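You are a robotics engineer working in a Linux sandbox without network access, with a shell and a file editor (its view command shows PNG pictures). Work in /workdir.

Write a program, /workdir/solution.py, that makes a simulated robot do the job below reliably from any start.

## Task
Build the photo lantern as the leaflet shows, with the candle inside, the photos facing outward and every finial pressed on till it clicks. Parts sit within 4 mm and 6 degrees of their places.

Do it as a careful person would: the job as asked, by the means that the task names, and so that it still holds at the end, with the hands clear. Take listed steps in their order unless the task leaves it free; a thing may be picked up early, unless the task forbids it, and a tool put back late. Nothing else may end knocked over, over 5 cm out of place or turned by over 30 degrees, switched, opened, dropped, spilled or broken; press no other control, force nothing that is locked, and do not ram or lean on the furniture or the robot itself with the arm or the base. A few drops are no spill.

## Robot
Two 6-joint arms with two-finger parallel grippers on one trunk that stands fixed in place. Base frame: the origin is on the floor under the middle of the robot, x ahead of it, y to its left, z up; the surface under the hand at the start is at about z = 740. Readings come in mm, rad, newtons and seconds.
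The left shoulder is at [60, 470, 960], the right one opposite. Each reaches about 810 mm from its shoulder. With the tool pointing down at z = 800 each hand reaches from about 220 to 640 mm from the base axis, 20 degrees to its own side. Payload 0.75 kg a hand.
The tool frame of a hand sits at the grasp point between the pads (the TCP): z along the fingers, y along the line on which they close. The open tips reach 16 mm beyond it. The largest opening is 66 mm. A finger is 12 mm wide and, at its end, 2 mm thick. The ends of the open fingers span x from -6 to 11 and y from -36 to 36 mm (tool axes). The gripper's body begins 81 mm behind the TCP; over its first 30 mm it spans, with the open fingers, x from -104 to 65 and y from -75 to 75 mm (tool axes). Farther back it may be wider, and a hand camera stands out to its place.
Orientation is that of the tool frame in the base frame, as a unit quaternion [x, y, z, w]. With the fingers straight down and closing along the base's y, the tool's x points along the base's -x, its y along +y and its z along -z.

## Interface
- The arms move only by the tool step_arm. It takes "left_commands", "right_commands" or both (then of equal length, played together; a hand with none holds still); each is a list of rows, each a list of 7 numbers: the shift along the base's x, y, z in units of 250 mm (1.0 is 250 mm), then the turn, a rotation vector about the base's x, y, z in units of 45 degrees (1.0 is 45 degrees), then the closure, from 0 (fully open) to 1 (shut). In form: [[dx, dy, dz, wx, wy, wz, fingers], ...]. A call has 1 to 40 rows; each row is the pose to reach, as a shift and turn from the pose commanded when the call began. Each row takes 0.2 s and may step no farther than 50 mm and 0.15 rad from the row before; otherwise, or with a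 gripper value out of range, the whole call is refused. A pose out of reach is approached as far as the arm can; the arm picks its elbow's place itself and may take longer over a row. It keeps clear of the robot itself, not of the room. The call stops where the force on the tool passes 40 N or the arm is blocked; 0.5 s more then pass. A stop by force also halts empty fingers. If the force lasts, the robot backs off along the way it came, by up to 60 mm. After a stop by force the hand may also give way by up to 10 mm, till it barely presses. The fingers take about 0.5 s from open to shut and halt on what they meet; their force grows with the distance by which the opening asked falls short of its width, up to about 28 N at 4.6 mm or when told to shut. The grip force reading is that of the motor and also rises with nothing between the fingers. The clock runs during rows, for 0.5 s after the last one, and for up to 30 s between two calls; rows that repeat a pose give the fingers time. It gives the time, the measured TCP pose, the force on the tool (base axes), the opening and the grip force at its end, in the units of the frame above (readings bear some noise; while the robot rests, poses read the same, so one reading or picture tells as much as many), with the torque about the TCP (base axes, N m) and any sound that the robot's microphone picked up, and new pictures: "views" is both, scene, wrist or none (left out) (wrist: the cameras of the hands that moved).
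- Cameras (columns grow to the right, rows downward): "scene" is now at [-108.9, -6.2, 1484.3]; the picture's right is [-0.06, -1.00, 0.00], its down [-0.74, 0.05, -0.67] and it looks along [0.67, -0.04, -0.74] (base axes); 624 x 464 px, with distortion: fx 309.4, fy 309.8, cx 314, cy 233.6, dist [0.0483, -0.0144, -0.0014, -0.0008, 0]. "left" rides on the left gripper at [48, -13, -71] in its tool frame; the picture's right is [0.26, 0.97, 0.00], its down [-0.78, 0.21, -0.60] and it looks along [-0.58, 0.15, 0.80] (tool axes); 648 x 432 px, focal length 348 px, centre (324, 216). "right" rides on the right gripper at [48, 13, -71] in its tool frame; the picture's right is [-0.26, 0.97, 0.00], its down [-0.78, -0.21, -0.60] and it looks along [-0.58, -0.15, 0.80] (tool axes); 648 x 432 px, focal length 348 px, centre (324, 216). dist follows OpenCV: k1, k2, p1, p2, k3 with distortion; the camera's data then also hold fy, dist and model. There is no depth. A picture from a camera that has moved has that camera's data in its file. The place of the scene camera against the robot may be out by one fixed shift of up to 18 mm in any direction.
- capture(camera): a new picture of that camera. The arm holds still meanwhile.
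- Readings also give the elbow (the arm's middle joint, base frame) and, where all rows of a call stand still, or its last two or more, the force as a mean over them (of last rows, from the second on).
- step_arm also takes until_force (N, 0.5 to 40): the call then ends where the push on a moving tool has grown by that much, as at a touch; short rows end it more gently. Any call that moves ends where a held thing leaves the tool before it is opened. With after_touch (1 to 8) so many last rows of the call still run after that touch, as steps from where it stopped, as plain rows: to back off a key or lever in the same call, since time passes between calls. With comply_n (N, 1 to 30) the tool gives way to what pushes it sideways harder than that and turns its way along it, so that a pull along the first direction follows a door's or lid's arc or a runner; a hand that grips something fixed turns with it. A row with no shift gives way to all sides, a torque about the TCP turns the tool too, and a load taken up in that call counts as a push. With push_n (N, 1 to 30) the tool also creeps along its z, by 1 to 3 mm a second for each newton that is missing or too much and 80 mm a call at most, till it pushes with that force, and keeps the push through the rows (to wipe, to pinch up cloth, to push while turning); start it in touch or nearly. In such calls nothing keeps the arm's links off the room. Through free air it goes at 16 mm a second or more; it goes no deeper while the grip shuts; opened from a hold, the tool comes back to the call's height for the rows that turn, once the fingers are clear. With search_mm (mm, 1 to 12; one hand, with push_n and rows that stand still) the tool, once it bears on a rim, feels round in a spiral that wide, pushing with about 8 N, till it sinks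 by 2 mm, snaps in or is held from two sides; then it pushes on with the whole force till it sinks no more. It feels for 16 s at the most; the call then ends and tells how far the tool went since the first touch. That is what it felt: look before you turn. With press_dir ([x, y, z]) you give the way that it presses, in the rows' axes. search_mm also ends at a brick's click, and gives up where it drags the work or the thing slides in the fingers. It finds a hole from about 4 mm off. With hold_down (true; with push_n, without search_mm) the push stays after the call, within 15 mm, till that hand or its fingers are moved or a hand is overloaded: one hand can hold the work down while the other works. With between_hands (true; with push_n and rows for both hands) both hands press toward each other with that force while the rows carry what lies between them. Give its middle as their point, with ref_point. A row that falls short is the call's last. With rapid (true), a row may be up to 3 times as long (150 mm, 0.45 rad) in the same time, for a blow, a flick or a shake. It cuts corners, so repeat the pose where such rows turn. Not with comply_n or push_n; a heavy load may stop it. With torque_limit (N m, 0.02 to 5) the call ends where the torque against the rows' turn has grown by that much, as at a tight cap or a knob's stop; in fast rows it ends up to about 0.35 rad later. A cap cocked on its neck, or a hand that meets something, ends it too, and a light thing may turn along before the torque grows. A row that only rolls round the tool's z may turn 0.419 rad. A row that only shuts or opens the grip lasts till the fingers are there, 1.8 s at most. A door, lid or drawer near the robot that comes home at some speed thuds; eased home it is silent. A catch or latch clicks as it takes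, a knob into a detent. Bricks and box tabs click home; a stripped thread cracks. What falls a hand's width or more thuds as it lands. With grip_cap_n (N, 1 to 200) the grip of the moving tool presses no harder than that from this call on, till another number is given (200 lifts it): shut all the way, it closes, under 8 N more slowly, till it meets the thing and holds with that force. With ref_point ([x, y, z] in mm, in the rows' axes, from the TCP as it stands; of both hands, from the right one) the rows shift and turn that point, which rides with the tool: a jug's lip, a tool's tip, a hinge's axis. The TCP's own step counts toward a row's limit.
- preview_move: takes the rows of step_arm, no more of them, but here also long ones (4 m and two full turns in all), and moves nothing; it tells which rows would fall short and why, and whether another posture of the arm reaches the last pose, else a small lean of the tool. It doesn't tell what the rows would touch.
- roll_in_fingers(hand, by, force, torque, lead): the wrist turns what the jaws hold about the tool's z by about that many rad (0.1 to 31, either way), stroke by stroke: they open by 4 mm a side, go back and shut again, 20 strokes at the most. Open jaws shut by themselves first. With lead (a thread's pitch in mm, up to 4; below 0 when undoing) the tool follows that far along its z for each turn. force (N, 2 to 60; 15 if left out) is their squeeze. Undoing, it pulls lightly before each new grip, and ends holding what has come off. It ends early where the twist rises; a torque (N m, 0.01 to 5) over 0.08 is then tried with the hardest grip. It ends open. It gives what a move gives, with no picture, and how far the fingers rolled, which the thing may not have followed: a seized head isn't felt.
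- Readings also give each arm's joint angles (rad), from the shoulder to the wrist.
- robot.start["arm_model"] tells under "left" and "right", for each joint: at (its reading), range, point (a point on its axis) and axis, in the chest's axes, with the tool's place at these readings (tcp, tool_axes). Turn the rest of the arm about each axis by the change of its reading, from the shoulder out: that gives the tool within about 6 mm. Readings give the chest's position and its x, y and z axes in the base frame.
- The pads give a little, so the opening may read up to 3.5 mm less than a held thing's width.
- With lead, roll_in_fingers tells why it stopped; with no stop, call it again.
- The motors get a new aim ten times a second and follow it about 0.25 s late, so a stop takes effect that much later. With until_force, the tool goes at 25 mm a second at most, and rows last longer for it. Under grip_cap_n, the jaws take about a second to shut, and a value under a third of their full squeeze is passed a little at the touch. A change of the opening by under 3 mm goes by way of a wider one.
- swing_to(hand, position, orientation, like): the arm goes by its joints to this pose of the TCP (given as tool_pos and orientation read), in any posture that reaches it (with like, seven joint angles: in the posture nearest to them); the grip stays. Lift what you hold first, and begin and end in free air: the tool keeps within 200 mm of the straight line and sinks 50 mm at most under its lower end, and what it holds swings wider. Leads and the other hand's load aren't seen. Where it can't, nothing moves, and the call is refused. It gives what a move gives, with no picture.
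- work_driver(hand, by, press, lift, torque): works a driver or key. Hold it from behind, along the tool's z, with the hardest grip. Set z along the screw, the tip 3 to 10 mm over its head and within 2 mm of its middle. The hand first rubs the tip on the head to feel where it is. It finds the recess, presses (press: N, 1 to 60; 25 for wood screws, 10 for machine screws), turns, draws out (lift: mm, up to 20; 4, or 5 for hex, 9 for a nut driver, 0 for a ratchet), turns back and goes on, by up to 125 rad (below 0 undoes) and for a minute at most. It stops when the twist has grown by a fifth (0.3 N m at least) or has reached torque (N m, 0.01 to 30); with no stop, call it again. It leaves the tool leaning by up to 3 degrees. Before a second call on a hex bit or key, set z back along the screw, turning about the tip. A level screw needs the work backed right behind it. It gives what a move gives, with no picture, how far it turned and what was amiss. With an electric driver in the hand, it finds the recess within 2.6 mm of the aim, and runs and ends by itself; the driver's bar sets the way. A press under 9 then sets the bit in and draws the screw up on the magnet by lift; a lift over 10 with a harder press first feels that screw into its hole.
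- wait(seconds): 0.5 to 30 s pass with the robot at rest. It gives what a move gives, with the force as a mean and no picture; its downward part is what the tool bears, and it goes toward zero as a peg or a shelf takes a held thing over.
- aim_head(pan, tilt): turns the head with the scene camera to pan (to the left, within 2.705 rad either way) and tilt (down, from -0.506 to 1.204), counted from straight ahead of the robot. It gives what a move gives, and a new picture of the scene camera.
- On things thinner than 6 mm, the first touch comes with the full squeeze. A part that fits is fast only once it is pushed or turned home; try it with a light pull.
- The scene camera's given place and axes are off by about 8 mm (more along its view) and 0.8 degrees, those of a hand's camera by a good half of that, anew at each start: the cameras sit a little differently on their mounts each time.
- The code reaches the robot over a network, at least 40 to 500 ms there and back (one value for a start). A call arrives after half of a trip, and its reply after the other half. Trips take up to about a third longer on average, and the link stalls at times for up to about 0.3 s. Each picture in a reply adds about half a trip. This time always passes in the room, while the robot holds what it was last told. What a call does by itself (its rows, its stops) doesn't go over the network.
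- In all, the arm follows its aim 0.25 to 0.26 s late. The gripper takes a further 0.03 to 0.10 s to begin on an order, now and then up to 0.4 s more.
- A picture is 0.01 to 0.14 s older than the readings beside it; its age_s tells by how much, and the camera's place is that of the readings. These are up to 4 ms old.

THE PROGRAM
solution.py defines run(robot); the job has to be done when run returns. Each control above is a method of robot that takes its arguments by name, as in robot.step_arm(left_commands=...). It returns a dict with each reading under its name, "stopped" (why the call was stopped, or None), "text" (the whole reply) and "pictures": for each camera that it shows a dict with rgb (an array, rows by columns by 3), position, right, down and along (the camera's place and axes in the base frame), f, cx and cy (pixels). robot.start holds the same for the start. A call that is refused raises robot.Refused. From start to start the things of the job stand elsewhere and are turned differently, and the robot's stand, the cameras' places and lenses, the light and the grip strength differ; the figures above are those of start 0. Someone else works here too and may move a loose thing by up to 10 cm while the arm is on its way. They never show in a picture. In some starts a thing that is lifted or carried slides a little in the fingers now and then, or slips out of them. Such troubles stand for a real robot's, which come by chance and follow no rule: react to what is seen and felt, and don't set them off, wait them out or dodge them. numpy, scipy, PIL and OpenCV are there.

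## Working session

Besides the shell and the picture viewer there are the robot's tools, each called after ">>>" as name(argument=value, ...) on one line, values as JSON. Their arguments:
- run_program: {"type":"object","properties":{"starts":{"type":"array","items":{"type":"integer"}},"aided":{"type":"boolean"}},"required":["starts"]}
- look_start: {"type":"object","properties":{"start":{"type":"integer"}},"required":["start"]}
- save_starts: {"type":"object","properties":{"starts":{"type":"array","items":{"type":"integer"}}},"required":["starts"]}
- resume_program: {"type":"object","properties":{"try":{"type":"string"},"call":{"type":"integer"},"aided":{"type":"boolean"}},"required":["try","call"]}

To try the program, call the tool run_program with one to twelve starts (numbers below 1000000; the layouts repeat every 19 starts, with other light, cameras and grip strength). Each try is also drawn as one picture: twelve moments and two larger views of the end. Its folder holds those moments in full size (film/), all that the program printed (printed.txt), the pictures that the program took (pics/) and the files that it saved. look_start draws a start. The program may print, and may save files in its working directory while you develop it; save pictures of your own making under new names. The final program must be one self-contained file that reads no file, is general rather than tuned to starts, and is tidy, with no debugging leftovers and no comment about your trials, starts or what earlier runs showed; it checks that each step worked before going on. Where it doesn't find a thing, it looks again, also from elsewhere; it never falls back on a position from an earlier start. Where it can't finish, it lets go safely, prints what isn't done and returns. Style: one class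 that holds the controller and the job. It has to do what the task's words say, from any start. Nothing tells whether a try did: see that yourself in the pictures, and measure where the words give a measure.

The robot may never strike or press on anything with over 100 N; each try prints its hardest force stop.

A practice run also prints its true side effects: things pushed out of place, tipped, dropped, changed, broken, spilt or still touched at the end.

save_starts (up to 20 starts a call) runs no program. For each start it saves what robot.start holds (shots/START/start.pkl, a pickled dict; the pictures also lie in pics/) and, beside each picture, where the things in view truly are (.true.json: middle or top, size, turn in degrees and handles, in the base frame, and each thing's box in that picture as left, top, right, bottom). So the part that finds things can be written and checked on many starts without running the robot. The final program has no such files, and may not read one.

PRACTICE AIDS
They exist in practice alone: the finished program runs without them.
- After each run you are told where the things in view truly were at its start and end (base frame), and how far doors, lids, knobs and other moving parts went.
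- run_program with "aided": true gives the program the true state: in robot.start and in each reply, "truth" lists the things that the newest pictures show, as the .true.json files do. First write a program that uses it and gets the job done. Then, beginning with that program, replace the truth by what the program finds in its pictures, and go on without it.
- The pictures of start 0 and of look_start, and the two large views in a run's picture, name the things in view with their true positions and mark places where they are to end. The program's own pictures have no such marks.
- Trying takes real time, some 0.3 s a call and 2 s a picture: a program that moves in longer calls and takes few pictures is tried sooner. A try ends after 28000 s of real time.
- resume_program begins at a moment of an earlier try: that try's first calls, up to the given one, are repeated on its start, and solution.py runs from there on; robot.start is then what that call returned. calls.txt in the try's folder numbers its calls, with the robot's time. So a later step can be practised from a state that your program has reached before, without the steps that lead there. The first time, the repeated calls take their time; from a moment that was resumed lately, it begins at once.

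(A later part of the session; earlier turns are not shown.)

View /workdir/tmp/a.png

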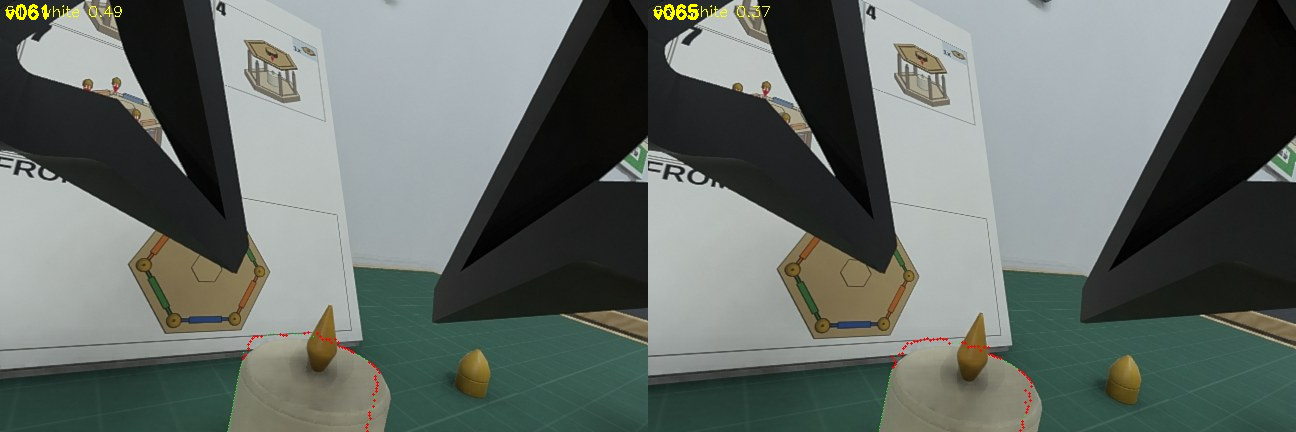

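```bash
cd /workdir && ls && wc -l src/* && cat mk.sh && diff -r src tmp/src_022 && echo same
```

```text
__pycache__
dev
mk.sh
pics
runs
shots
solution.py
src
start0
tmp
   167 src/10_geometry.py
   126 src/20_parts.py
   421 src/30_vision.py
   349 src/40_control.py
   277 src/50_looking.py
   640 src/60_job.py
     4 src/90_main.py
  1984 total
#!/bin/bash
cd /workdir; cat src/*.py > solution.py; for f in "$@"; do cat dev/$f.py >> solution.py; done; python3 -m py_compile solution.py && wc -l solution.py
same
```

```bash
cd /workdir && cat src/60_job*
```

```text
    # ------------------------------------------------------------ handling

    def above(self, part, grasp):
        """By how much a hand must rise from a grasp to be clear of the part."""
        return max(40.0, part.model.height - carry(inverse(grasp), 16 * UP)[2] + 8)

    def take_hold(self, part, plan):
        """Looks at a part from just above, and at a finial also from between the fingers, and grips it."""
        arm, grip, lift = plan.arm, plan.grip, self.above(part, plan.grasp)

        def goal():
            return nearest(tool_poses(part, part.pose, plan.grasp), plan.tool)

        self.make_way(arm)
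        self.set_fingers(arm, grip.opening)
        self.travel(arm, raised(plan.tool, lift))
        if not self.find(self.snap(arm), part, 10):
            if part is not self.top:
                raise RuntimeError(f"the {part.name} is not where it was")
            self.locate(arm, part)
            self.set_fingers(arm, grip.opening)
            self.travel(arm, raised(goal(), lift))
        self.glide(arm, goal(), 14)
        if part in self.finials and part.holder is None:
            self.find(self.snap(arm), part, 8)
        self.align(arm, goal(), 1.8, 1.2 * DEG, 4)
        self.relax(arm)
        self.set_fingers(arm, 0)
        tool = tool_of(arm)
        if not -3.5 < arm.opening - grip.width < 1.5:
            self.set_fingers(arm, grip.opening)
            self.glide(arm, raised(tool, lift))
            raise RuntimeError(f"the fingers missed the {part.name}")
        return nudged(plan.grasp, gap(plan.grasp, inverse(tool) @ goal() @ plan.grasp) * (1, 0, 1, 0, 1, 0))

    def pick(self, part, plan, lift):
        """Grips a part and lifts it, along its own axis if it stands."""
        part.grasp, part.origin = self.take_hold(part, plan), (part.holder, part.pose)
        plan.arm.held, part.grip, part.end, part.holder, part.clicked = part, plan.grip, plan.end, None, False
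        self.glide(plan.arm, shift(lift * (UP if is_fallen(part.pose) else part.pose[:3, 2])) @ tool_of(plan.arm), 10, GENTLY)

    def ready(self, part, grip, goal, arms=None, extra=(), lift=25.0):
        """Plans how to take a part, once the arm that is to do it has seen it."""
        for _ in range(3):
            plan = self.plan(arms or [arm for arm in self.arms if arm.calibrated], part, grip, goal, extra, lift)
            target = self.top if part.holder is self.base and self.top.holder else part.holder or part
            if plan and target.seen_by == plan.arm.name:
                return plan
            arm = plan.arm if plan else min(arms or self.arms, key=lambda arm: apart(shoulder(arm.name), place(part.pose)))
            if not plan and target.seen_by:
                break
            self.locate(arm, target)
        return None

    def fetch(self, parts, seats, grip, arms, room, lift=35):
        """Picks up one of some parts that can be brought to one of some seats, with room to rise over it.

        One that has missed its seat comes first.
        """
        for arm in self.arms:
            if arm.held:
                return arm
        astray = [(part, part.goal) for part in self.family(self.base)[1:] if not self.is_home(part)]
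        for part, seat in astray or product(parts, seats):
            plan = self.ready(part, grip, self.expected(self.base) @ seat, arms, (), room)
            if plan:
                part.goal = seat
                self.pick(part, plan, lift)
                return plan.arm
        raise RuntimeError("the next part can't be brought to its place")

    def holding_at(self, arm, pose):
        """The tool pose, nearest to the planned one, that puts the held part at a pose."""
        return nearest(tool_poses(arm.held, pose, arm.held.grasp), arm.held.end)

    def bring(self, arm, goal, height, plate):
        """Carries the held part to where the hand's camera sees its goal, and its foot against a plain ground."""
        part, tool = arm.held, self.holding_at(arm, raised(goal, height))
        ahead, eye = -level(yaw(tool)), place(tool @ MOUNTS[arm.name]) - place(tool @ part.grasp)
        short = np.clip((eye[2] + 20) * np.tan(np.pi - lean(tool) + 14 * DEG) + eye @ ahead, 20, 130)
        effort, ground = self.judge(arm, part.grip.width, lift=0), self.ground(8)
        edges, options = carry(plate.pose, plate.model.rims[:, 0]), []
        for back, side, up in product((0, 12, 24, -12), (0, 12, -12, 24, -24), (0, 25, 60, 110)):
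            pose = shift(-ahead * (short + back) + np.cross(UP, ahead) * side + up * UP) @ tool
            foot = place(pose @ part.grasp)
            plain = np.linalg.norm(edges - (foot - eye * (foot[2] - edges[0, 2]) / eye[2]), axis=1).min()
            cost = effort(pose) + max(0, 14 - plain) / 4 + np.linalg.norm([back, side, up]) / 30
            options.append((cost if headroom(ground, carry(pose @ part.grasp, bulk(part.model))) > 8 else np.inf, pose))
        poses = [pose for cost, pose in sorted(options, key=lambda option: option[0]) if cost < np.inf]
        for _ in range(3):
            self.travel(arm, poses[0] if poses else tool)
            view = self.snap(arm)
            held = self.see_held(arm, view) and (part not in self.pillars or self.see_foot(arm, view))
            if (self.find(view, plate, 6) or self.find(view, plate, 30)) and held:
                return
            poses = [pose for pose in poses if np.linalg.norm(place(pose) - place(poses[0])) > 28]
        if not held:
            raise RuntimeError(f"the {part.name} is not seen in the fingers")
        self.locate(arm, plate)

    def hover(self, arm, pose, angle):
        """Brings the held part near a pose, and to within an angle of its attitude."""
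        goal = self.holding_at(arm, pose)
        rise = tool_of(arm)[2, 3] - goal[2, 3]
        if rise > 25:
            self.travel(arm, goal)
        else:
            self.glide(arm, goal, 14)
        self.align(arm, goal, 3.5, angle)

    def sink_in(self, arm, plate, depth, doubt, catch, angle, taps):
        """Brings the held part upright over its seat and feels for the way in, which begins depth above the seat.

        Taps that miss can swivel the part in the fingers, so it is measured anew after a few of them.
        """
        part, chance = arm.held, odds(*doubt)
        for _ in range(9 // taps):
            self.bring(arm, self.expected(self.base) @ part.goal, depth + 20, plate)
            self.hover(arm, raised(levelled(self.base.pose) @ part.goal, depth + 8), angle)
            self.find(self.snap(arm), plate, 6)
            mouth = shift(carry(self.base.pose @ part.goal, depth * UP)) @ turn_z(yaw(tool_of(arm)))
            if self.feel_for(arm, place(part.grasp), mouth, chance, catch, 5, min(depth / 2, 5), taps):
                return
            self.glide(arm, raised(tool_of(arm), 15), 8, GENTLY)
        if part not in self.pillars:
            self.put_back(arm)
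        raise RuntimeError(f"the {part.name} did not go in")

    def push_home(self, arm, goal, force):
        """Moves the held part straight down to its goal, stirs it if it sticks, and presses till it clicks or up to a force."""
        part = arm.held
        end = raised(tool_of(arm), goal[2, 3] - part.pose[2, 3] - 1.5)
        self.glide(arm, end, 3, GENTLY)
        for radius in (1.5, 3.0):
            if part.pose[2, 3] - goal[2, 3] > 3.5 and not part.clicked:
                self.stir(arm, end, radius)
        for push in range(2, force + 1, 2):
            if not part.clicked:
                self.drive(arm, [joints_for(arm, end)] * 3, -push * UP)

    def make_sure(self, arm):
        """Checks that the held pillar stands upright in its hole, so that it can be let go.

        One that looks amiss is lifted off, unless the base comes along and so shows that it is in after all.
        """
        pillar, goal, tool, view = arm.held, self.base.pose @ arm.held.goal, tool_of(arm), self.snap(arm)
        view.hidden = cover(view, [carry(goal, lathe([(14, 0), (14, HOLE_DEPTH + 8)]))], 0)
        if self.see_held(arm, view):
            miss = gap(goal, pillar.pose)
            if np.hypot(*miss[3:5]) > 8 * DEG or miss[2] > HOLE_DEPTH - 5:
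                self.glide(arm, raised(tool, 24), 8, GENTLY)
                if self.find(self.snap(arm), self.base, 4):
                    raise RuntimeError(f"the {pillar.name} is not in its hole")
                self.glide(arm, tool, 4, GENTLY)

    def let_go(self, arm):
        """Opens the fingers on a part that stands on the table or in its seat in the lantern, and lifts them off."""
        part, lift = arm.held, self.above(arm.held, arm.held.grasp)
        self.relax(arm)
        arm.held, part.grasp = None, None
        if part.goal is not None:
            part.holder, part.seat = self.base, part.goal
        part.pose = self.expected(part)
        self.set_fingers(arm, part.grip.opening - 3)
        self.glide(arm, raised(tool_of(arm), lift), 14)

    def seat(self, arm, force):
        """Pushes the held part home, lets go and looks; one that is in line but too high is gripped and pushed again."""
        part = arm.held
        for more in (0, 4, 8):
            self.push_home(arm, self.base.pose @ part.goal, force + more)
            if part in self.pillars:
                self.make_sure(arm)
            self.let_go(arm)
            self.inspect(arm, part)
            if self.is_home(part):
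                return
            plan = self.plan([arm], part, part.grip, self.base.pose @ part.goal, lift=0)
            if more == 8 or not plan or part not in (*self.pillars, *self.finials) or apart(place(part.seat), place(part.goal)) > 4:
                raise RuntimeError(f"the {part.name} does not sit right")
            self.pick(part, plan, 0)

    def put_back(self, arm):
        """Sets the held part down where it was taken from; a threaded slide is left where it is."""
        part, (holder, pose) = arm.held, arm.held.origin
        if not self.is_threaded(part):
            depth = RACK_HEIGHT - RACK_FLOOR if holder in (self.pillar_rack, self.slide_rack) else 0
            self.travel(arm, self.holding_at(arm, raised(pose, depth + 15)))
            if depth:
                self.feel_for(arm, place(part.grasp), raised(pose, depth), odds(1.5, 1.5), (1.2, 1.0), 5, 4, 12)
            self.push_home(arm, pose, 0)
        part.goal = None
        self.let_go(arm)
        part.holder, part.pose = holder, pose

    def put_aside(self, part, grip, keep_out, taker=None):
        """Moves a small part to a free spot outside some solids, where the same arm or another one takes it easily."""
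        plan = self.ready(part, grip, None)
        if plan is None:
            raise RuntimeError(f"the {part.name} is out of reach")
        arm, taker = plan.arm, taker or plan.arm
        solids = [footprint(corners) for corners in self.solids([part]) + keep_out]
        effort = self.judge(taker, grip.opening, [part], keep_out[:1])
        spots = [np.array([x, y, TABLE]) for x in np.arange(260, 640, 15.0) for y in np.arange(-620, 621, 15.0)]
        costs = [(2 * max(0, 75 + max(inside(corners, spot) for corners in solids)) + 4 * max(0, 35 - inside(self.mat, spot))
                  + max(abs(apart(shoulder(user.name), spot) - 420) for user in (arm, taker)) / 4
                  + apart(spot, place(part.pose)) / 20, *spot) for spot in spots]
        for _, *spot in sorted(costs)[:1200:4]:
            handy = any(self.easiest(effort, part, shift(spot), grasp_of(grip, tilt))[0] < np.inf for tilt in grip.tilts)
            plan = handy and self.plan([arm], part, grip, shift(spot), keep_out[:1])
            if plan:
                part.goal = None
                self.pick(part, plan, 30)
                self.travel(arm, self.holding_at(arm, raised(shift(spot), 15)))
                self.push_home(arm, shift(spot), 0)
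                return self.let_go(arm)
        raise RuntimeError(f"there is no room for the {part.name}")

    # ------------------------------------------------------------ the base

    def get_bearings(self):
        """Finds the parts, and learns the arms' errors on the two plates."""
        self.survey()
        missing = [part.name for part in self.parts if part.pose is None and part not in (self.candle, *self.finials)]
        if missing:
            raise RuntimeError("not found: " + ", ".join(missing))
        plates = (self.top, self.base)
        rough = [place(plate.pose) for plate in plates]
        self.learn_arm(self.left, self.top, 4)
        for arm in self.arms:
            self.learn_arm(arm, self.base, 5)
        offsets = [(place(plate.pose) - spot) * (1, 1, 0) for plate, spot in zip(plates, rough) if plate.seen_by]
        if not offsets:
            raise RuntimeError("the hands' cameras found neither plate")
        self.scene_shift += np.mean(offsets, 0)
        self.mat += np.mean(offsets, 0)
        for part in self.parts:
            if part.pose is not None and not part.seen_by and not part.holder:
                self.settle(part, shift(np.mean(offsets, 0)) @ part.pose)
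        for arm, rack in ((self.right, self.slide_rack), (self.left, self.pillar_rack)):
            if arm.calibrated:
                self.locate(arm, rack)
        self.search(self.candle)
        self.oriented = True

    def work_way(self):
        """The way along which the base can be slid to where both arms work best on it."""
        start = place(self.base.pose)
        small = [part for part in (self.candle, *self.finials) if part.pose is not None]
        large = [footprint(corners) for corners in self.solids([self.base, *small, *self.pillars, *self.slides])]

        def room(spot):
            return -max(inside(corners, spot) for corners in large)

        def way_to(spot, bend):
            via = (start + spot) / 2 + bend * np.cross(UP, spot - start)
            return np.concatenate([np.linspace(start, via, 5), np.linspace(via, spot, 5)[1:]])

        def spot_cost(spot):
            left, right = (apart(shoulder(hand), spot) for hand in SIDE)
            return (2 * max(0, left - 555) + max(0, right - 570) + 0.05 * (left + right) + 0.6 * max(0, 160 - room(spot))
                    + 20 * max(0, 120 - room(spot)) + 20 * max(0, 75 - inside(self.mat, spot)) + 0.03 * apart(start, spot)
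                    + 8 * sum(apart(place(part.pose), spot) < 160 for part in small))

        spots = sorted((np.array([x, y, TABLE]) for x in np.arange(340, 540, 8.0) for y in np.arange(-100, 220, 8.0)), key=spot_cost)
        ways = [(spot_cost(spot) + 10 * abs(bend) + 20 * max(0, min(122, room(start)) - min(map(room, way_to(spot, bend)[1:-1]))),
                 way_to(spot, bend)) for spot in spots[:250] for bend in (0, 0.15, -0.15, 0.3, -0.3)]
        return min(ways, key=lambda entry: entry[0])[1]

    def bring_base(self):
        """Slides the base to where both arms reach it, once the small parts are out of its way."""
        self.search(self.candle)
        way = self.work_way()
< truncated lines 275-378 >
            plan = min(plans, key=lambda plan: plan.cost)
            if plan.cost == np.inf:
                raise RuntimeError("the lantern's knob is out of reach")
            self.take_hold(self.top, plan)
            top, start, slack = levelled(self.top.pose), tool_of(arm), np.sign(angle) * 5 * DEG
            drift = np.clip((self.work_spot - place(top)) * (1, 1, 0), -4 * abs(angle), 4 * abs(angle))
            self.glide(arm, shift(drift) @ top @ turn_z(angle + slack) @ inverse(top) @ start, 16, -2.5 * UP)
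            self.relax(arm, -2 * UP)
            self.settle(self.top, levelled(tool_of(arm) @ inverse(start) @ top) @ turn_z(-slack))
            self.set_fingers(arm, KNOB_GRIP.opening)
            if tool_of(arm)[2, 3] > start[2, 3] + SLOT_DEPTH:
                for slide in filter(self.is_home, self.slides):
                    slide.seat = slide.goal.copy()
            self.glide(arm, raised(tool_of(arm), 45), 14)
            if not self.find(self.snap(arm), self.top, 12):
                self.locate(arm, self.top)
        raise RuntimeError("the lantern does not turn")

    def turn_back(self):
        self.turn_lantern(self.first_heading)

    def take_post(self, seat):
        """Puts the left hand's camera where it sees the face of a slide that the right hand brings to a seat."""
        goal, grasp = self.expected(self.base) @ seat, self.right.held.grasp
        hand = carry(goal @ inverse(grasp), self.body(self.right))
        poses = self.viewpoints(self.left, self.base, (350, 380, 410), (25, 18, 32), (15, 0, 30, -15), (0,), 30, place(goal), [hand + 130 * UP])
        if not poses:
            raise RuntimeError("the left hand finds no place to watch from")
        self.set_fingers(self.left, OPENING)
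        self.travel(self.left, poses[0])

    def watch(self, slide, plate):
        """The left camera's view of a slide at the lantern, set right by one of the plates."""
        view, tool = self.snap(self.left), tool_of(self.right)
        view.hidden = cover(view, [carry(tool, finger(self.right.opening, side)) for side in (1, -1)], 4)
        found = find_plate(view, plate.model, plate.pose, spread([5, 5, 3], [0.6, 0.6, 1.5]), self.blind(view, plate))
        if found.share > 0.65 and found.count >= 25:
            view.pose = plate.pose @ inverse(found.pose) @ view.pose
        ledge = carry(self.base.pose @ slide.goal @ shift(0, -8, SLIDE_BODY), block(100, 16, -TOP_HEIGHT, 0))
        view.hidden = cover(view, [ledge], 0)
        return view

    def check_slide(self, slide):
        """Sees from the left hand's post whether a slide has sunk into the base's slot."""
        view, goal, slot = self.watch(slide, self.top), self.base.pose @ slide.goal, shift(0, 0, SLIDE_BODY)
        view.hidden = cover(view, [carry(goal, block(80, 12, 0, SLOT_DEPTH + 8))], 0)
        poses = [goal @ slot @ turn_y(swivel * DEG) @ shift(0, 0, lift) @ inverse(slot) for swivel in range(-6, 7) for lift in range(10)]
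        start = best_match(view, alone(slide.model), np.array(poses), None, 3)[0]
        found = fit(view, slide.model, goal, spread([1, 0.5, 5], [1.5, 3, 0.7], goal, -SLIDE_BODY * UP), None, start)
        if found.share < 0.6:
            return self.inspect(self.right, slide)
        miss = gap(goal, found.pose)
        self.note_seat(slide, found.pose, miss[2] < 3.5 and np.hypot(*miss[3:5]) < 2 * DEG)

    def is_threaded(self, part):
        """Whether a part is a slide that hangs in the top's slot."""
        if part not in self.slides or part.goal is None:
            return False
        pose = inverse(self.base.pose @ part.goal) @ part.pose
        return pose[2, 3] < SLIDE_BODY - 5 and np.hypot(*carry(pose, (SLIDE_BODY - pose[2, 3]) * UP)[:2]) < 15

    def thread_slide(self, arm):
        """Puts the held slide into the top's slot: first the near corner, then the rest of its foot."""
        slide, corner, slant, chance = arm.held, shift(SLIDE_WIDTH / 2, 0, 0), turn_y(5 * DEG), odds(0.5, 0.5)
        for _ in range(5):
            self.bring(arm, self.expected(self.base) @ slide.goal, SLIDE_BODY + 22, self.top)
            mouth = raised(levelled(self.base.pose) @ slide.goal, SLIDE_BODY) @ shift(SLOT_LENGTH / 2 - 3.5, 0, 0)
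            self.hover(arm, raised(mouth, 8) @ slant @ inverse(corner), 0.7 * DEG)
            view = self.snap(arm)
            self.find(view, self.top, 6)
            if not self.see_held(arm, self.watch(slide, self.top), view):
                continue
            mouth = raised(levelled(self.base.pose) @ slide.goal, SLIDE_BODY) @ shift(SLOT_LENGTH / 2 - 3.5, 0, 0)
            if self.feel_for(arm, place(slide.grasp @ corner), mouth, chance, (2.5, 0.65), 4, 2, 3):
                attitude = shift(-place(slide.pose @ corner)) @ tool_of(arm)
                path = [joints_for(arm, shift(carry(mouth, (along, 0, -down))) @ attitude)
                        for along, down in ((1.5, 3.5), (3, 3.5), (4, 3.5), (4.5, 4), (4.5, 5), (4.5, 7), (4.5, 9), (4, 11), (3.5, 13), (3.5, 13))]
                self.drive(arm, path, GENTLY)
                if carry(inverse(mouth), place(slide.pose @ corner))[2] < -8.5:
                    return
            self.glide(arm, raised(tool_of(arm), 25), 8, GENTLY)
        raise RuntimeError(f"the {slide.name} did not go into the top's slot")

    def lower_slide(self, arm):
        """Lowers the threaded slide between the pillars till its foot is just over the base's slot; returns that pose."""
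        slide = arm.held
        mouth = levelled(self.base.pose @ slide.goal, self.base.pose[2, 3] + BASE_HEIGHT)
        if slide.pose[2, 3] > mouth[2, 3] + 85:
            self.glide(arm, self.holding_at(arm, raised(mouth, 85)), 5, GENTLY)
        self.glide(arm, self.holding_at(arm, raised(mouth, max(self.shortfall(arm), 1) + 5)), 8, GENTLY)
        doubt = spread([1.5, 0.5, 1.5], [slide.grip.rock / 2, 1.5, 0.5], slide.pose, (slide.pose[2, 3] - self.top.pose[2, 3]) * UP)
        found = fit(self.watch(slide, self.base), slide.model, slide.pose, doubt)
        if found.share > 0.45:
            slide.pose, slide.grasp = found.pose, inverse(tool_of(arm)) @ found.pose
        return mouth

    def shortfall(self, arm):
        """How high over the base the held slide's foot must stay, for the fingertips to keep off the top."""
        tips = carry(inverse(arm.held.grasp), finger(arm.opening, 1))[:, 2].min()
        return max(-SLOT_DEPTH, SLIDE_BODY - SLOT_DEPTH - tips + 2)

    def drop_slide(self, arm):
        """Lets the slide go just over the base's slot, as the fingers that reach down over its tab can't follow it."""
        slide, mouth = arm.held, self.lower_slide(arm)
        for slack in (0.4, 0.5, 0.6, 0.8, 1.0, 1.2):
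            miss = carry(inverse(mouth), self.land(arm, place(slide.grasp), place(mouth) + max(self.shortfall(arm), 1) * UP, 0))
            if abs(miss[0]) < 1.3 * slack and abs(miss[1]) < 1.3 * slack:
                break
        self.let_go(arm)

    def guide_slide(self, arm):
        """Feels for the base's slot with a slide that is held by the end of its tab, and seats it."""
        slide, chance = arm.held, odds(0.4, 0.7)
        for _ in range(5):
            mouth = self.lower_slide(arm)
            if self.feel_for(arm, place(slide.grasp), mouth, chance, (0.9, 1.4), 4, 2, 3, 0):
                self.push_home(arm, raised(mouth, self.shortfall(arm)), 0)
                return self.let_go(arm)
            self.glide(arm, self.holding_at(arm, raised(mouth, 20)), 8, GENTLY)
        raise RuntimeError(f"the {slide.name} did not go into the base's slot")

    def set_slide(self):
        """Turns the next seat to the side where the right hand holds a slide with its photo outward, and drops one in.

        A slide that stands in the lantern but not in the base's slot is taken again, and guided in.
        """
        arm, centre = self.right, place(self.base.pose)
        count = sum(map(self.is_home, self.slides))
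        astray = [slide for slide in self.slides if slide is arm.held or (slide.holder is self.base and not self.is_home(slide))]
        seat = astray[0].goal if astray else SLIDE_SEATS[(round((np.pi - self.first_heading) / SIXTH - 0.5) + count) % 6]
        if not self.is_threaded(arm.held):
            ahead = bearing("right", centre) + np.arcsin(SLOT_CIRCLE / apart(shoulder("right"), centre))
            self.turn_lantern(ahead + np.pi - yaw(seat))
        slides = [slide for slide in self.family(self.slide_rack)[1:] if slide.model.colour == SLIDE_ORDER[count]]
        slides.sort(key=lambda slide: slide.seat[1, 3])
        if astray:
            self.fetch(astray[:1], [seat], TAB_GRIP, [arm], 25, 11)
        else:
            self.fetch(slides, [seat], SLIDE_GRIP, [arm], SLIDE_BODY + 12)
        self.take_post(seat)
        if not self.is_threaded(arm.held):
            self.thread_slide(arm)
        slide = arm.held
        if self.shortfall(arm) > -2.5:
            self.drop_slide(arm)
        else:
            self.guide_slide(arm)
        self.check_slide(slide)

    # ------------------------------------------------------------ finials

    def next_finial(self, loose):
        """The effort, the finial and the free pin to go on with: the farthest pins come first, before others hem them in."""
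        def remoteness(seat):
            return max(apart(shoulder(arm.name), place(self.base.pose @ seat)) for arm in self.arms)

        options = []
        for seat in sorted(self.free_seats(FINIAL_SEATS, self.right), key=remoteness, reverse=True):
            plans = [self.plan(self.arms, finial, FINIAL_GRIP, self.expected(self.base) @ seat, lift=35) for finial in loose]
            options += [(plan.cost if plan else np.inf, finial, seat) for plan, finial in zip(plans, loose)]
            if any(plans):
                break
        return min(options, key=lambda option: option[0])

    def set_finial(self):
        """Presses a finial onto a free pin till it clicks; one that is awkward to take is first set down nearer."""
        loose = [part for part in self.finials if not self.is_home(part)]
        if any(part.pose is None for part in loose):
            self.survey()
        if all(part.pose is None for part in loose):
            self.search(loose[0])
        loose, seat = [part for part in loose if part.pose is not None], None
        if all(part.grasp is None and part.holder is None for part in loose):
            effort, finial, seat = self.next_finial(loose)
            plan = self.plan(self.arms, finial, FINIAL_GRIP)
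            awkward = plan is None or plan.cost > 3 or is_fallen(finial.pose)
            if finial.spot < 3 if effort == np.inf else effort > 5.5 and awkward and not finial.spot:
                taker = None if awkward else self.nearest_arm(self.base.pose @ seat)
                self.put_aside(finial, FINIAL_GRIP, [LANTERN + place(self.base.pose)], taker)
                finial.spot += 1
                return
            loose = [finial]
        arm = self.fetch(loose, [seat], FINIAL_GRIP, None, 35)
        self.sink_in(arm, self.top, PILLAR_LENGTH - PILLAR_SHOULDER - TOP_HEIGHT, (0.8, 0.8), (1.8, 1.8), 1.2 * DEG, 3)
        self.seat(arm, 10)

    def fasten_finial(self):
        """Presses the finials that stand highest on their pins again, one by one, till one of them clicks."""
        count, heights = self.snapped, []
        for finial in self.finials:
            plan = self.plan(self.arms, finial, FINIAL_GRIP, finial.pose, lift=0)
            if plan:
                self.make_way(plan.arm)
                self.travel(plan.arm, raised(plan.tool, 40))
                heights.append((self.inspect(plan.arm, finial), finial, plan))
        for force in (10, 16):
            for _, finial, plan in sorted(heights, key=lambda entry: -entry[0]):
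                if not self.is_home(finial) or self.snapped > count:
                    return
                self.pick(finial, plan, 0)
                self.seat(plan.arm, force)
        if self.snapped <= count:
            raise RuntimeError("no finial clicks")

    # ------------------------------------------------------------ the whole job

    def recover(self):
        """Gets the hands clear and finds out anew where things are; a threaded slide is not pulled out."""
        for arm in self.arms:
            if not arm.parked:
                self.relax(arm)
            if arm.held and arm.held.goal is None:
                self.put_back(arm)
        if self.is_threaded(self.right.held):
            return
        self.survey()
        for part in self.parts:
            part.seen_by = None
        for part in self.family(self.base)[1:]:
            if not self.is_home(part):
                arm = self.nearest_arm(part.pose)
                self.locate(arm, self.top if self.is_home(self.top) else self.base)
                self.inspect(arm, part)

    def steps_left(self):
        """What is still to do, in the leaflet's order, each with the step that takes it further."""
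        def astray(*parts):
            return sum(not self.is_home(part) for part in parts)

        turned = self.first_heading is not None and abs(wrap(yaw(self.base.pose) - self.first_heading)) > 7 * DEG
        loose = 6 - astray(*self.finials) - self.snapped
        steps = [(not self.oriented, "finding the parts", self.get_bearings),
                 (self.work_spot is None, "placing the base", self.bring_base),
                 (astray(*self.pillars), f"{astray(*self.pillars)} of the pillars", self.set_pillar),
                 (astray(self.candle), "the candle", self.set_candle),
                 (astray(self.top), "the top", self.set_top),
                 (astray(*self.slides), f"{astray(*self.slides)} of the slides", self.set_slide),
                 (turned and astray(*self.finials) == 6, "turning the lantern back", self.turn_back),
                 (astray(*self.finials), f"{astray(*self.finials)} of the finials", self.set_finial),
                 (loose > 0, f"clicking {loose} of the finials on", self.fasten_finial)]
        return [(what, step) for due, what, step in steps if due]

    def attempt(self, step, *arguments):
        """Runs a step and tells whether it got through."""
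        try:
            step(*arguments)
        except Exception as trouble:
            print(f"Trouble: {trouble}")
            return False
        return True

    def build(self):
        troubles = 0
        while self.steps_left() and troubles < 6:
            worked = (not troubles or self.attempt(self.recover)) and self.attempt(self.steps_left()[0][1])
            troubles = 0 if worked else troubles + 1
        for arm in self.arms:
            if arm.held and not self.attempt(self.put_back, arm):
                self.attempt(self.set_fingers, arm, OPENING)
            self.attempt(self.park, arm)
        left = [what for what, _ in self.steps_left()]
        print("Not done: " + ", ".join(left) if left else "The lantern is built.")
```

```bash
cd /workdir && sed -n 270,382p src/60_job*
```

```text
    def bring_base(self):
        """Slides the base to where both arms reach it, once the small parts are out of its way."""
        self.search(self.candle)
        way = self.work_way()
        lantern = LANTERN + way[-1]
        swept = np.concatenate([lathe([(PLATE_RADIUS + 8, 1)]) + spot for spot in way])
        for part, grip in [(self.candle, CANDLE_GRIP)] + [(finial, FINIAL_GRIP) for finial in self.finials]:
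            if part.pose is not None and (inside(footprint(swept), place(part.pose)) > -grip.width / 2 - 8 or (
                    apart(place(part.pose), way[-1]) < 200 and not self.plan(self.arms, part, grip, None, [lantern]))):
                self.put_aside(part, grip, [lantern, swept])
        for _ in range(3):
            if apart(place(self.base.pose), way[-1]) > 12:
                self.slide_base(way)
                way = np.linspace(place(self.expected(self.base)), way[-1], 3)
        for arm in self.arms:
            self.learn_arm(arm, self.base, 4 if arm.calibrated else 7)
            if not arm.calibrated or not self.base.seen_by:
                raise RuntimeError(f"the {arm.name} hand's camera did not find the base")
        self.work_spot, self.first_heading = way[-1], yaw(self.base.pose)

    def slide_base(self, way):
        """Drags the base by the fingertips, set into its recess."""
        opening, plans = 22, []
        for arm, tilt, swing in product(self.arms, (0, 8, 16, 24, 32), (0, 20, -20, 40, -40)):
            if arm.calibrated:
                effort = self.judge(arm, opening, [self.base])
                attitude = pointing(place(CANDLE_SEAT), bearing(arm.name, way[-1]) + swing * DEG, tilt * DEG) @ shift(-3, 0, -17.5)
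                plans.append((max(effort(shift(spot) @ attitude) for spot in way) + tilt / 10, arm, attitude))
        cost, arm, attitude = min(plans, key=lambda plan: plan[0])
        if cost == np.inf:
            raise RuntimeError("the base is out of reach")
        self.make_way(arm)
        self.set_fingers(arm, opening)
        self.travel(arm, raised(shift(place(self.base.pose)) @ attitude, 60))
        if not self.find(self.snap(arm), self.base, 15):
            raise RuntimeError("the base is not where it was")
        start = place(self.base.pose)
        depth = (start[2] - TABLE - 1) * UP
        self.glide(arm, raised(shift(start) @ attitude, 12), 20)
        self.glide(arm, raised(shift(start) @ attitude, -1), 4, -2.5 * UP)
        for before, spot in zip((start, way[len(way) // 2]), (way[len(way) // 2], way[-1])):
            along = (spot - before) / np.linalg.norm(spot - before)
            self.glide(arm, shift(spot + depth + 9 * along) @ attitude, 8, 4.5 * along - 3.5 * UP)
        self.glide(arm, shift(way[-1] + 3 * UP) @ attitude, 10, GENTLY)
        self.glide(arm, raised(tool_of(arm), 60), 14)
        self.base.spot += 1
        self.settle(self.base, shift(way[-1]) @ turn_z(yaw(self.base.pose)))
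        self.locate(arm, self.base)

    # ------------------------------------------------------------ pillars, candle and top

    def free_seats(self, seats, arm):
        """The seats that no part has taken, the farthest from an arm first."""
        return sorted((seat for seat in seats if not any(part.goal is seat and self.is_home(part) for part in self.parts)),
                      key=lambda seat: -apart(shoulder(arm.name), place(self.base.pose @ seat)))

    def set_pillar(self):
        """Sets the nearest pillar of the rack into the farthest free hole."""
        pillars = sorted(self.family(self.pillar_rack)[1:], key=lambda part: apart(shoulder("left"), place(part.pose)))
        arm = self.fetch(pillars, self.free_seats(PILLAR_SEATS, self.left), PILLAR_GRIP, [self.left], 45)
        self.sink_in(arm, self.base, HOLE_DEPTH, (0.7, 0.4), (1.2, 1.0), 0.8 * DEG, 1)
        self.seat(arm, 0)

    def set_candle(self):
        """Sets the candle into the recess, from a spot near an arm if it stands too far for an upright hand."""
        upright = SimpleNamespace(**{**vars(CANDLE_GRIP), "tilts": CANDLE_GRIP.tilts[:5]})
        self.search(self.candle)
        if self.candle.grasp is None and not self.ready(self.candle, upright, self.expected(self.base) @ CANDLE_SEAT):
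            self.put_aside(self.candle, CANDLE_GRIP, [LANTERN + place(self.base.pose)])
        arm = self.fetch([self.candle], [CANDLE_SEAT], upright, None, 25)
        self.sink_in(arm, self.base, RECESS_DEPTH, (0.7, 0.4), (1.0, 0.8), 1.0 * DEG, 2)
        self.seat(arm, 0)

    def set_top(self):
        """Lowers the top onto the six pins."""
        arm, pin = self.left, PILLAR_LENGTH - PILLAR_SHOULDER
        if not arm.held and not self.top.holder:
            self.locate(arm, self.base)
        self.fetch([self.top], [TOP_SEAT], KNOB_GRIP, [arm], 40)
        goal = levelled(self.base.pose) @ TOP_SEAT
        self.travel(arm, self.holding_at(arm, raised(goal, pin + 20)))
        if not self.see_held(arm, self.snap(arm)):
            raise RuntimeError("the top is not seen in the fingers")
        self.hover(arm, raised(goal, pin + 6), 0.45 * DEG)
        if not self.feel_for(arm, place(self.top.grasp), raised(goal, pin), odds(1.5, 1.5), (1.8, 1.8), 9, 4.5, 4):
            self.glide(arm, raised(tool_of(arm), 20), 8, GENTLY)
            self.put_back(arm)
            raise RuntimeError("the top did not go onto the pins")
        self.seat(arm, 4)

    # ------------------------------------------------------------ slides

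    def turn_lantern(self, heading):
        """Turns the lantern on the table by its knob, bearing down on it; a lifted top would unseat the slides."""
        arm = self.left
        for _ in range(5):
            angle = wrap(heading - yaw(self.base.pose))
            if abs(angle) < 7 * DEG:
                return
            if self.top.seen_by is None:
                self.locate(arm, self.top)
            angle, top = np.clip(angle, -80 * DEG, 80 * DEG), self.expected(self.top)
            effort, plans = self.judge(arm, KNOB_GRIP.opening, [self.top], lift=40), []
            for tilt in KNOB_GRIP.tilts:
                grasp = grasp_of(KNOB_GRIP, tilt)
                for tools in zip(*(tool_poses(self.top, top @ turn_z(angle * share), grasp) for share in (0, 0.5, 1))):
                    cost = max(map(effort, tools)) + tilt / 12
                    plans.append(SimpleNamespace(cost=cost, arm=arm, grasp=grasp, tool=tools[0], grip=KNOB_GRIP))
            plan = min(plans, key=lambda plan: plan.cost)
            if plan.cost == np.inf:
                raise RuntimeError("the lantern's knob is out of reach")
            self.take_hold(self.top, plan)
```

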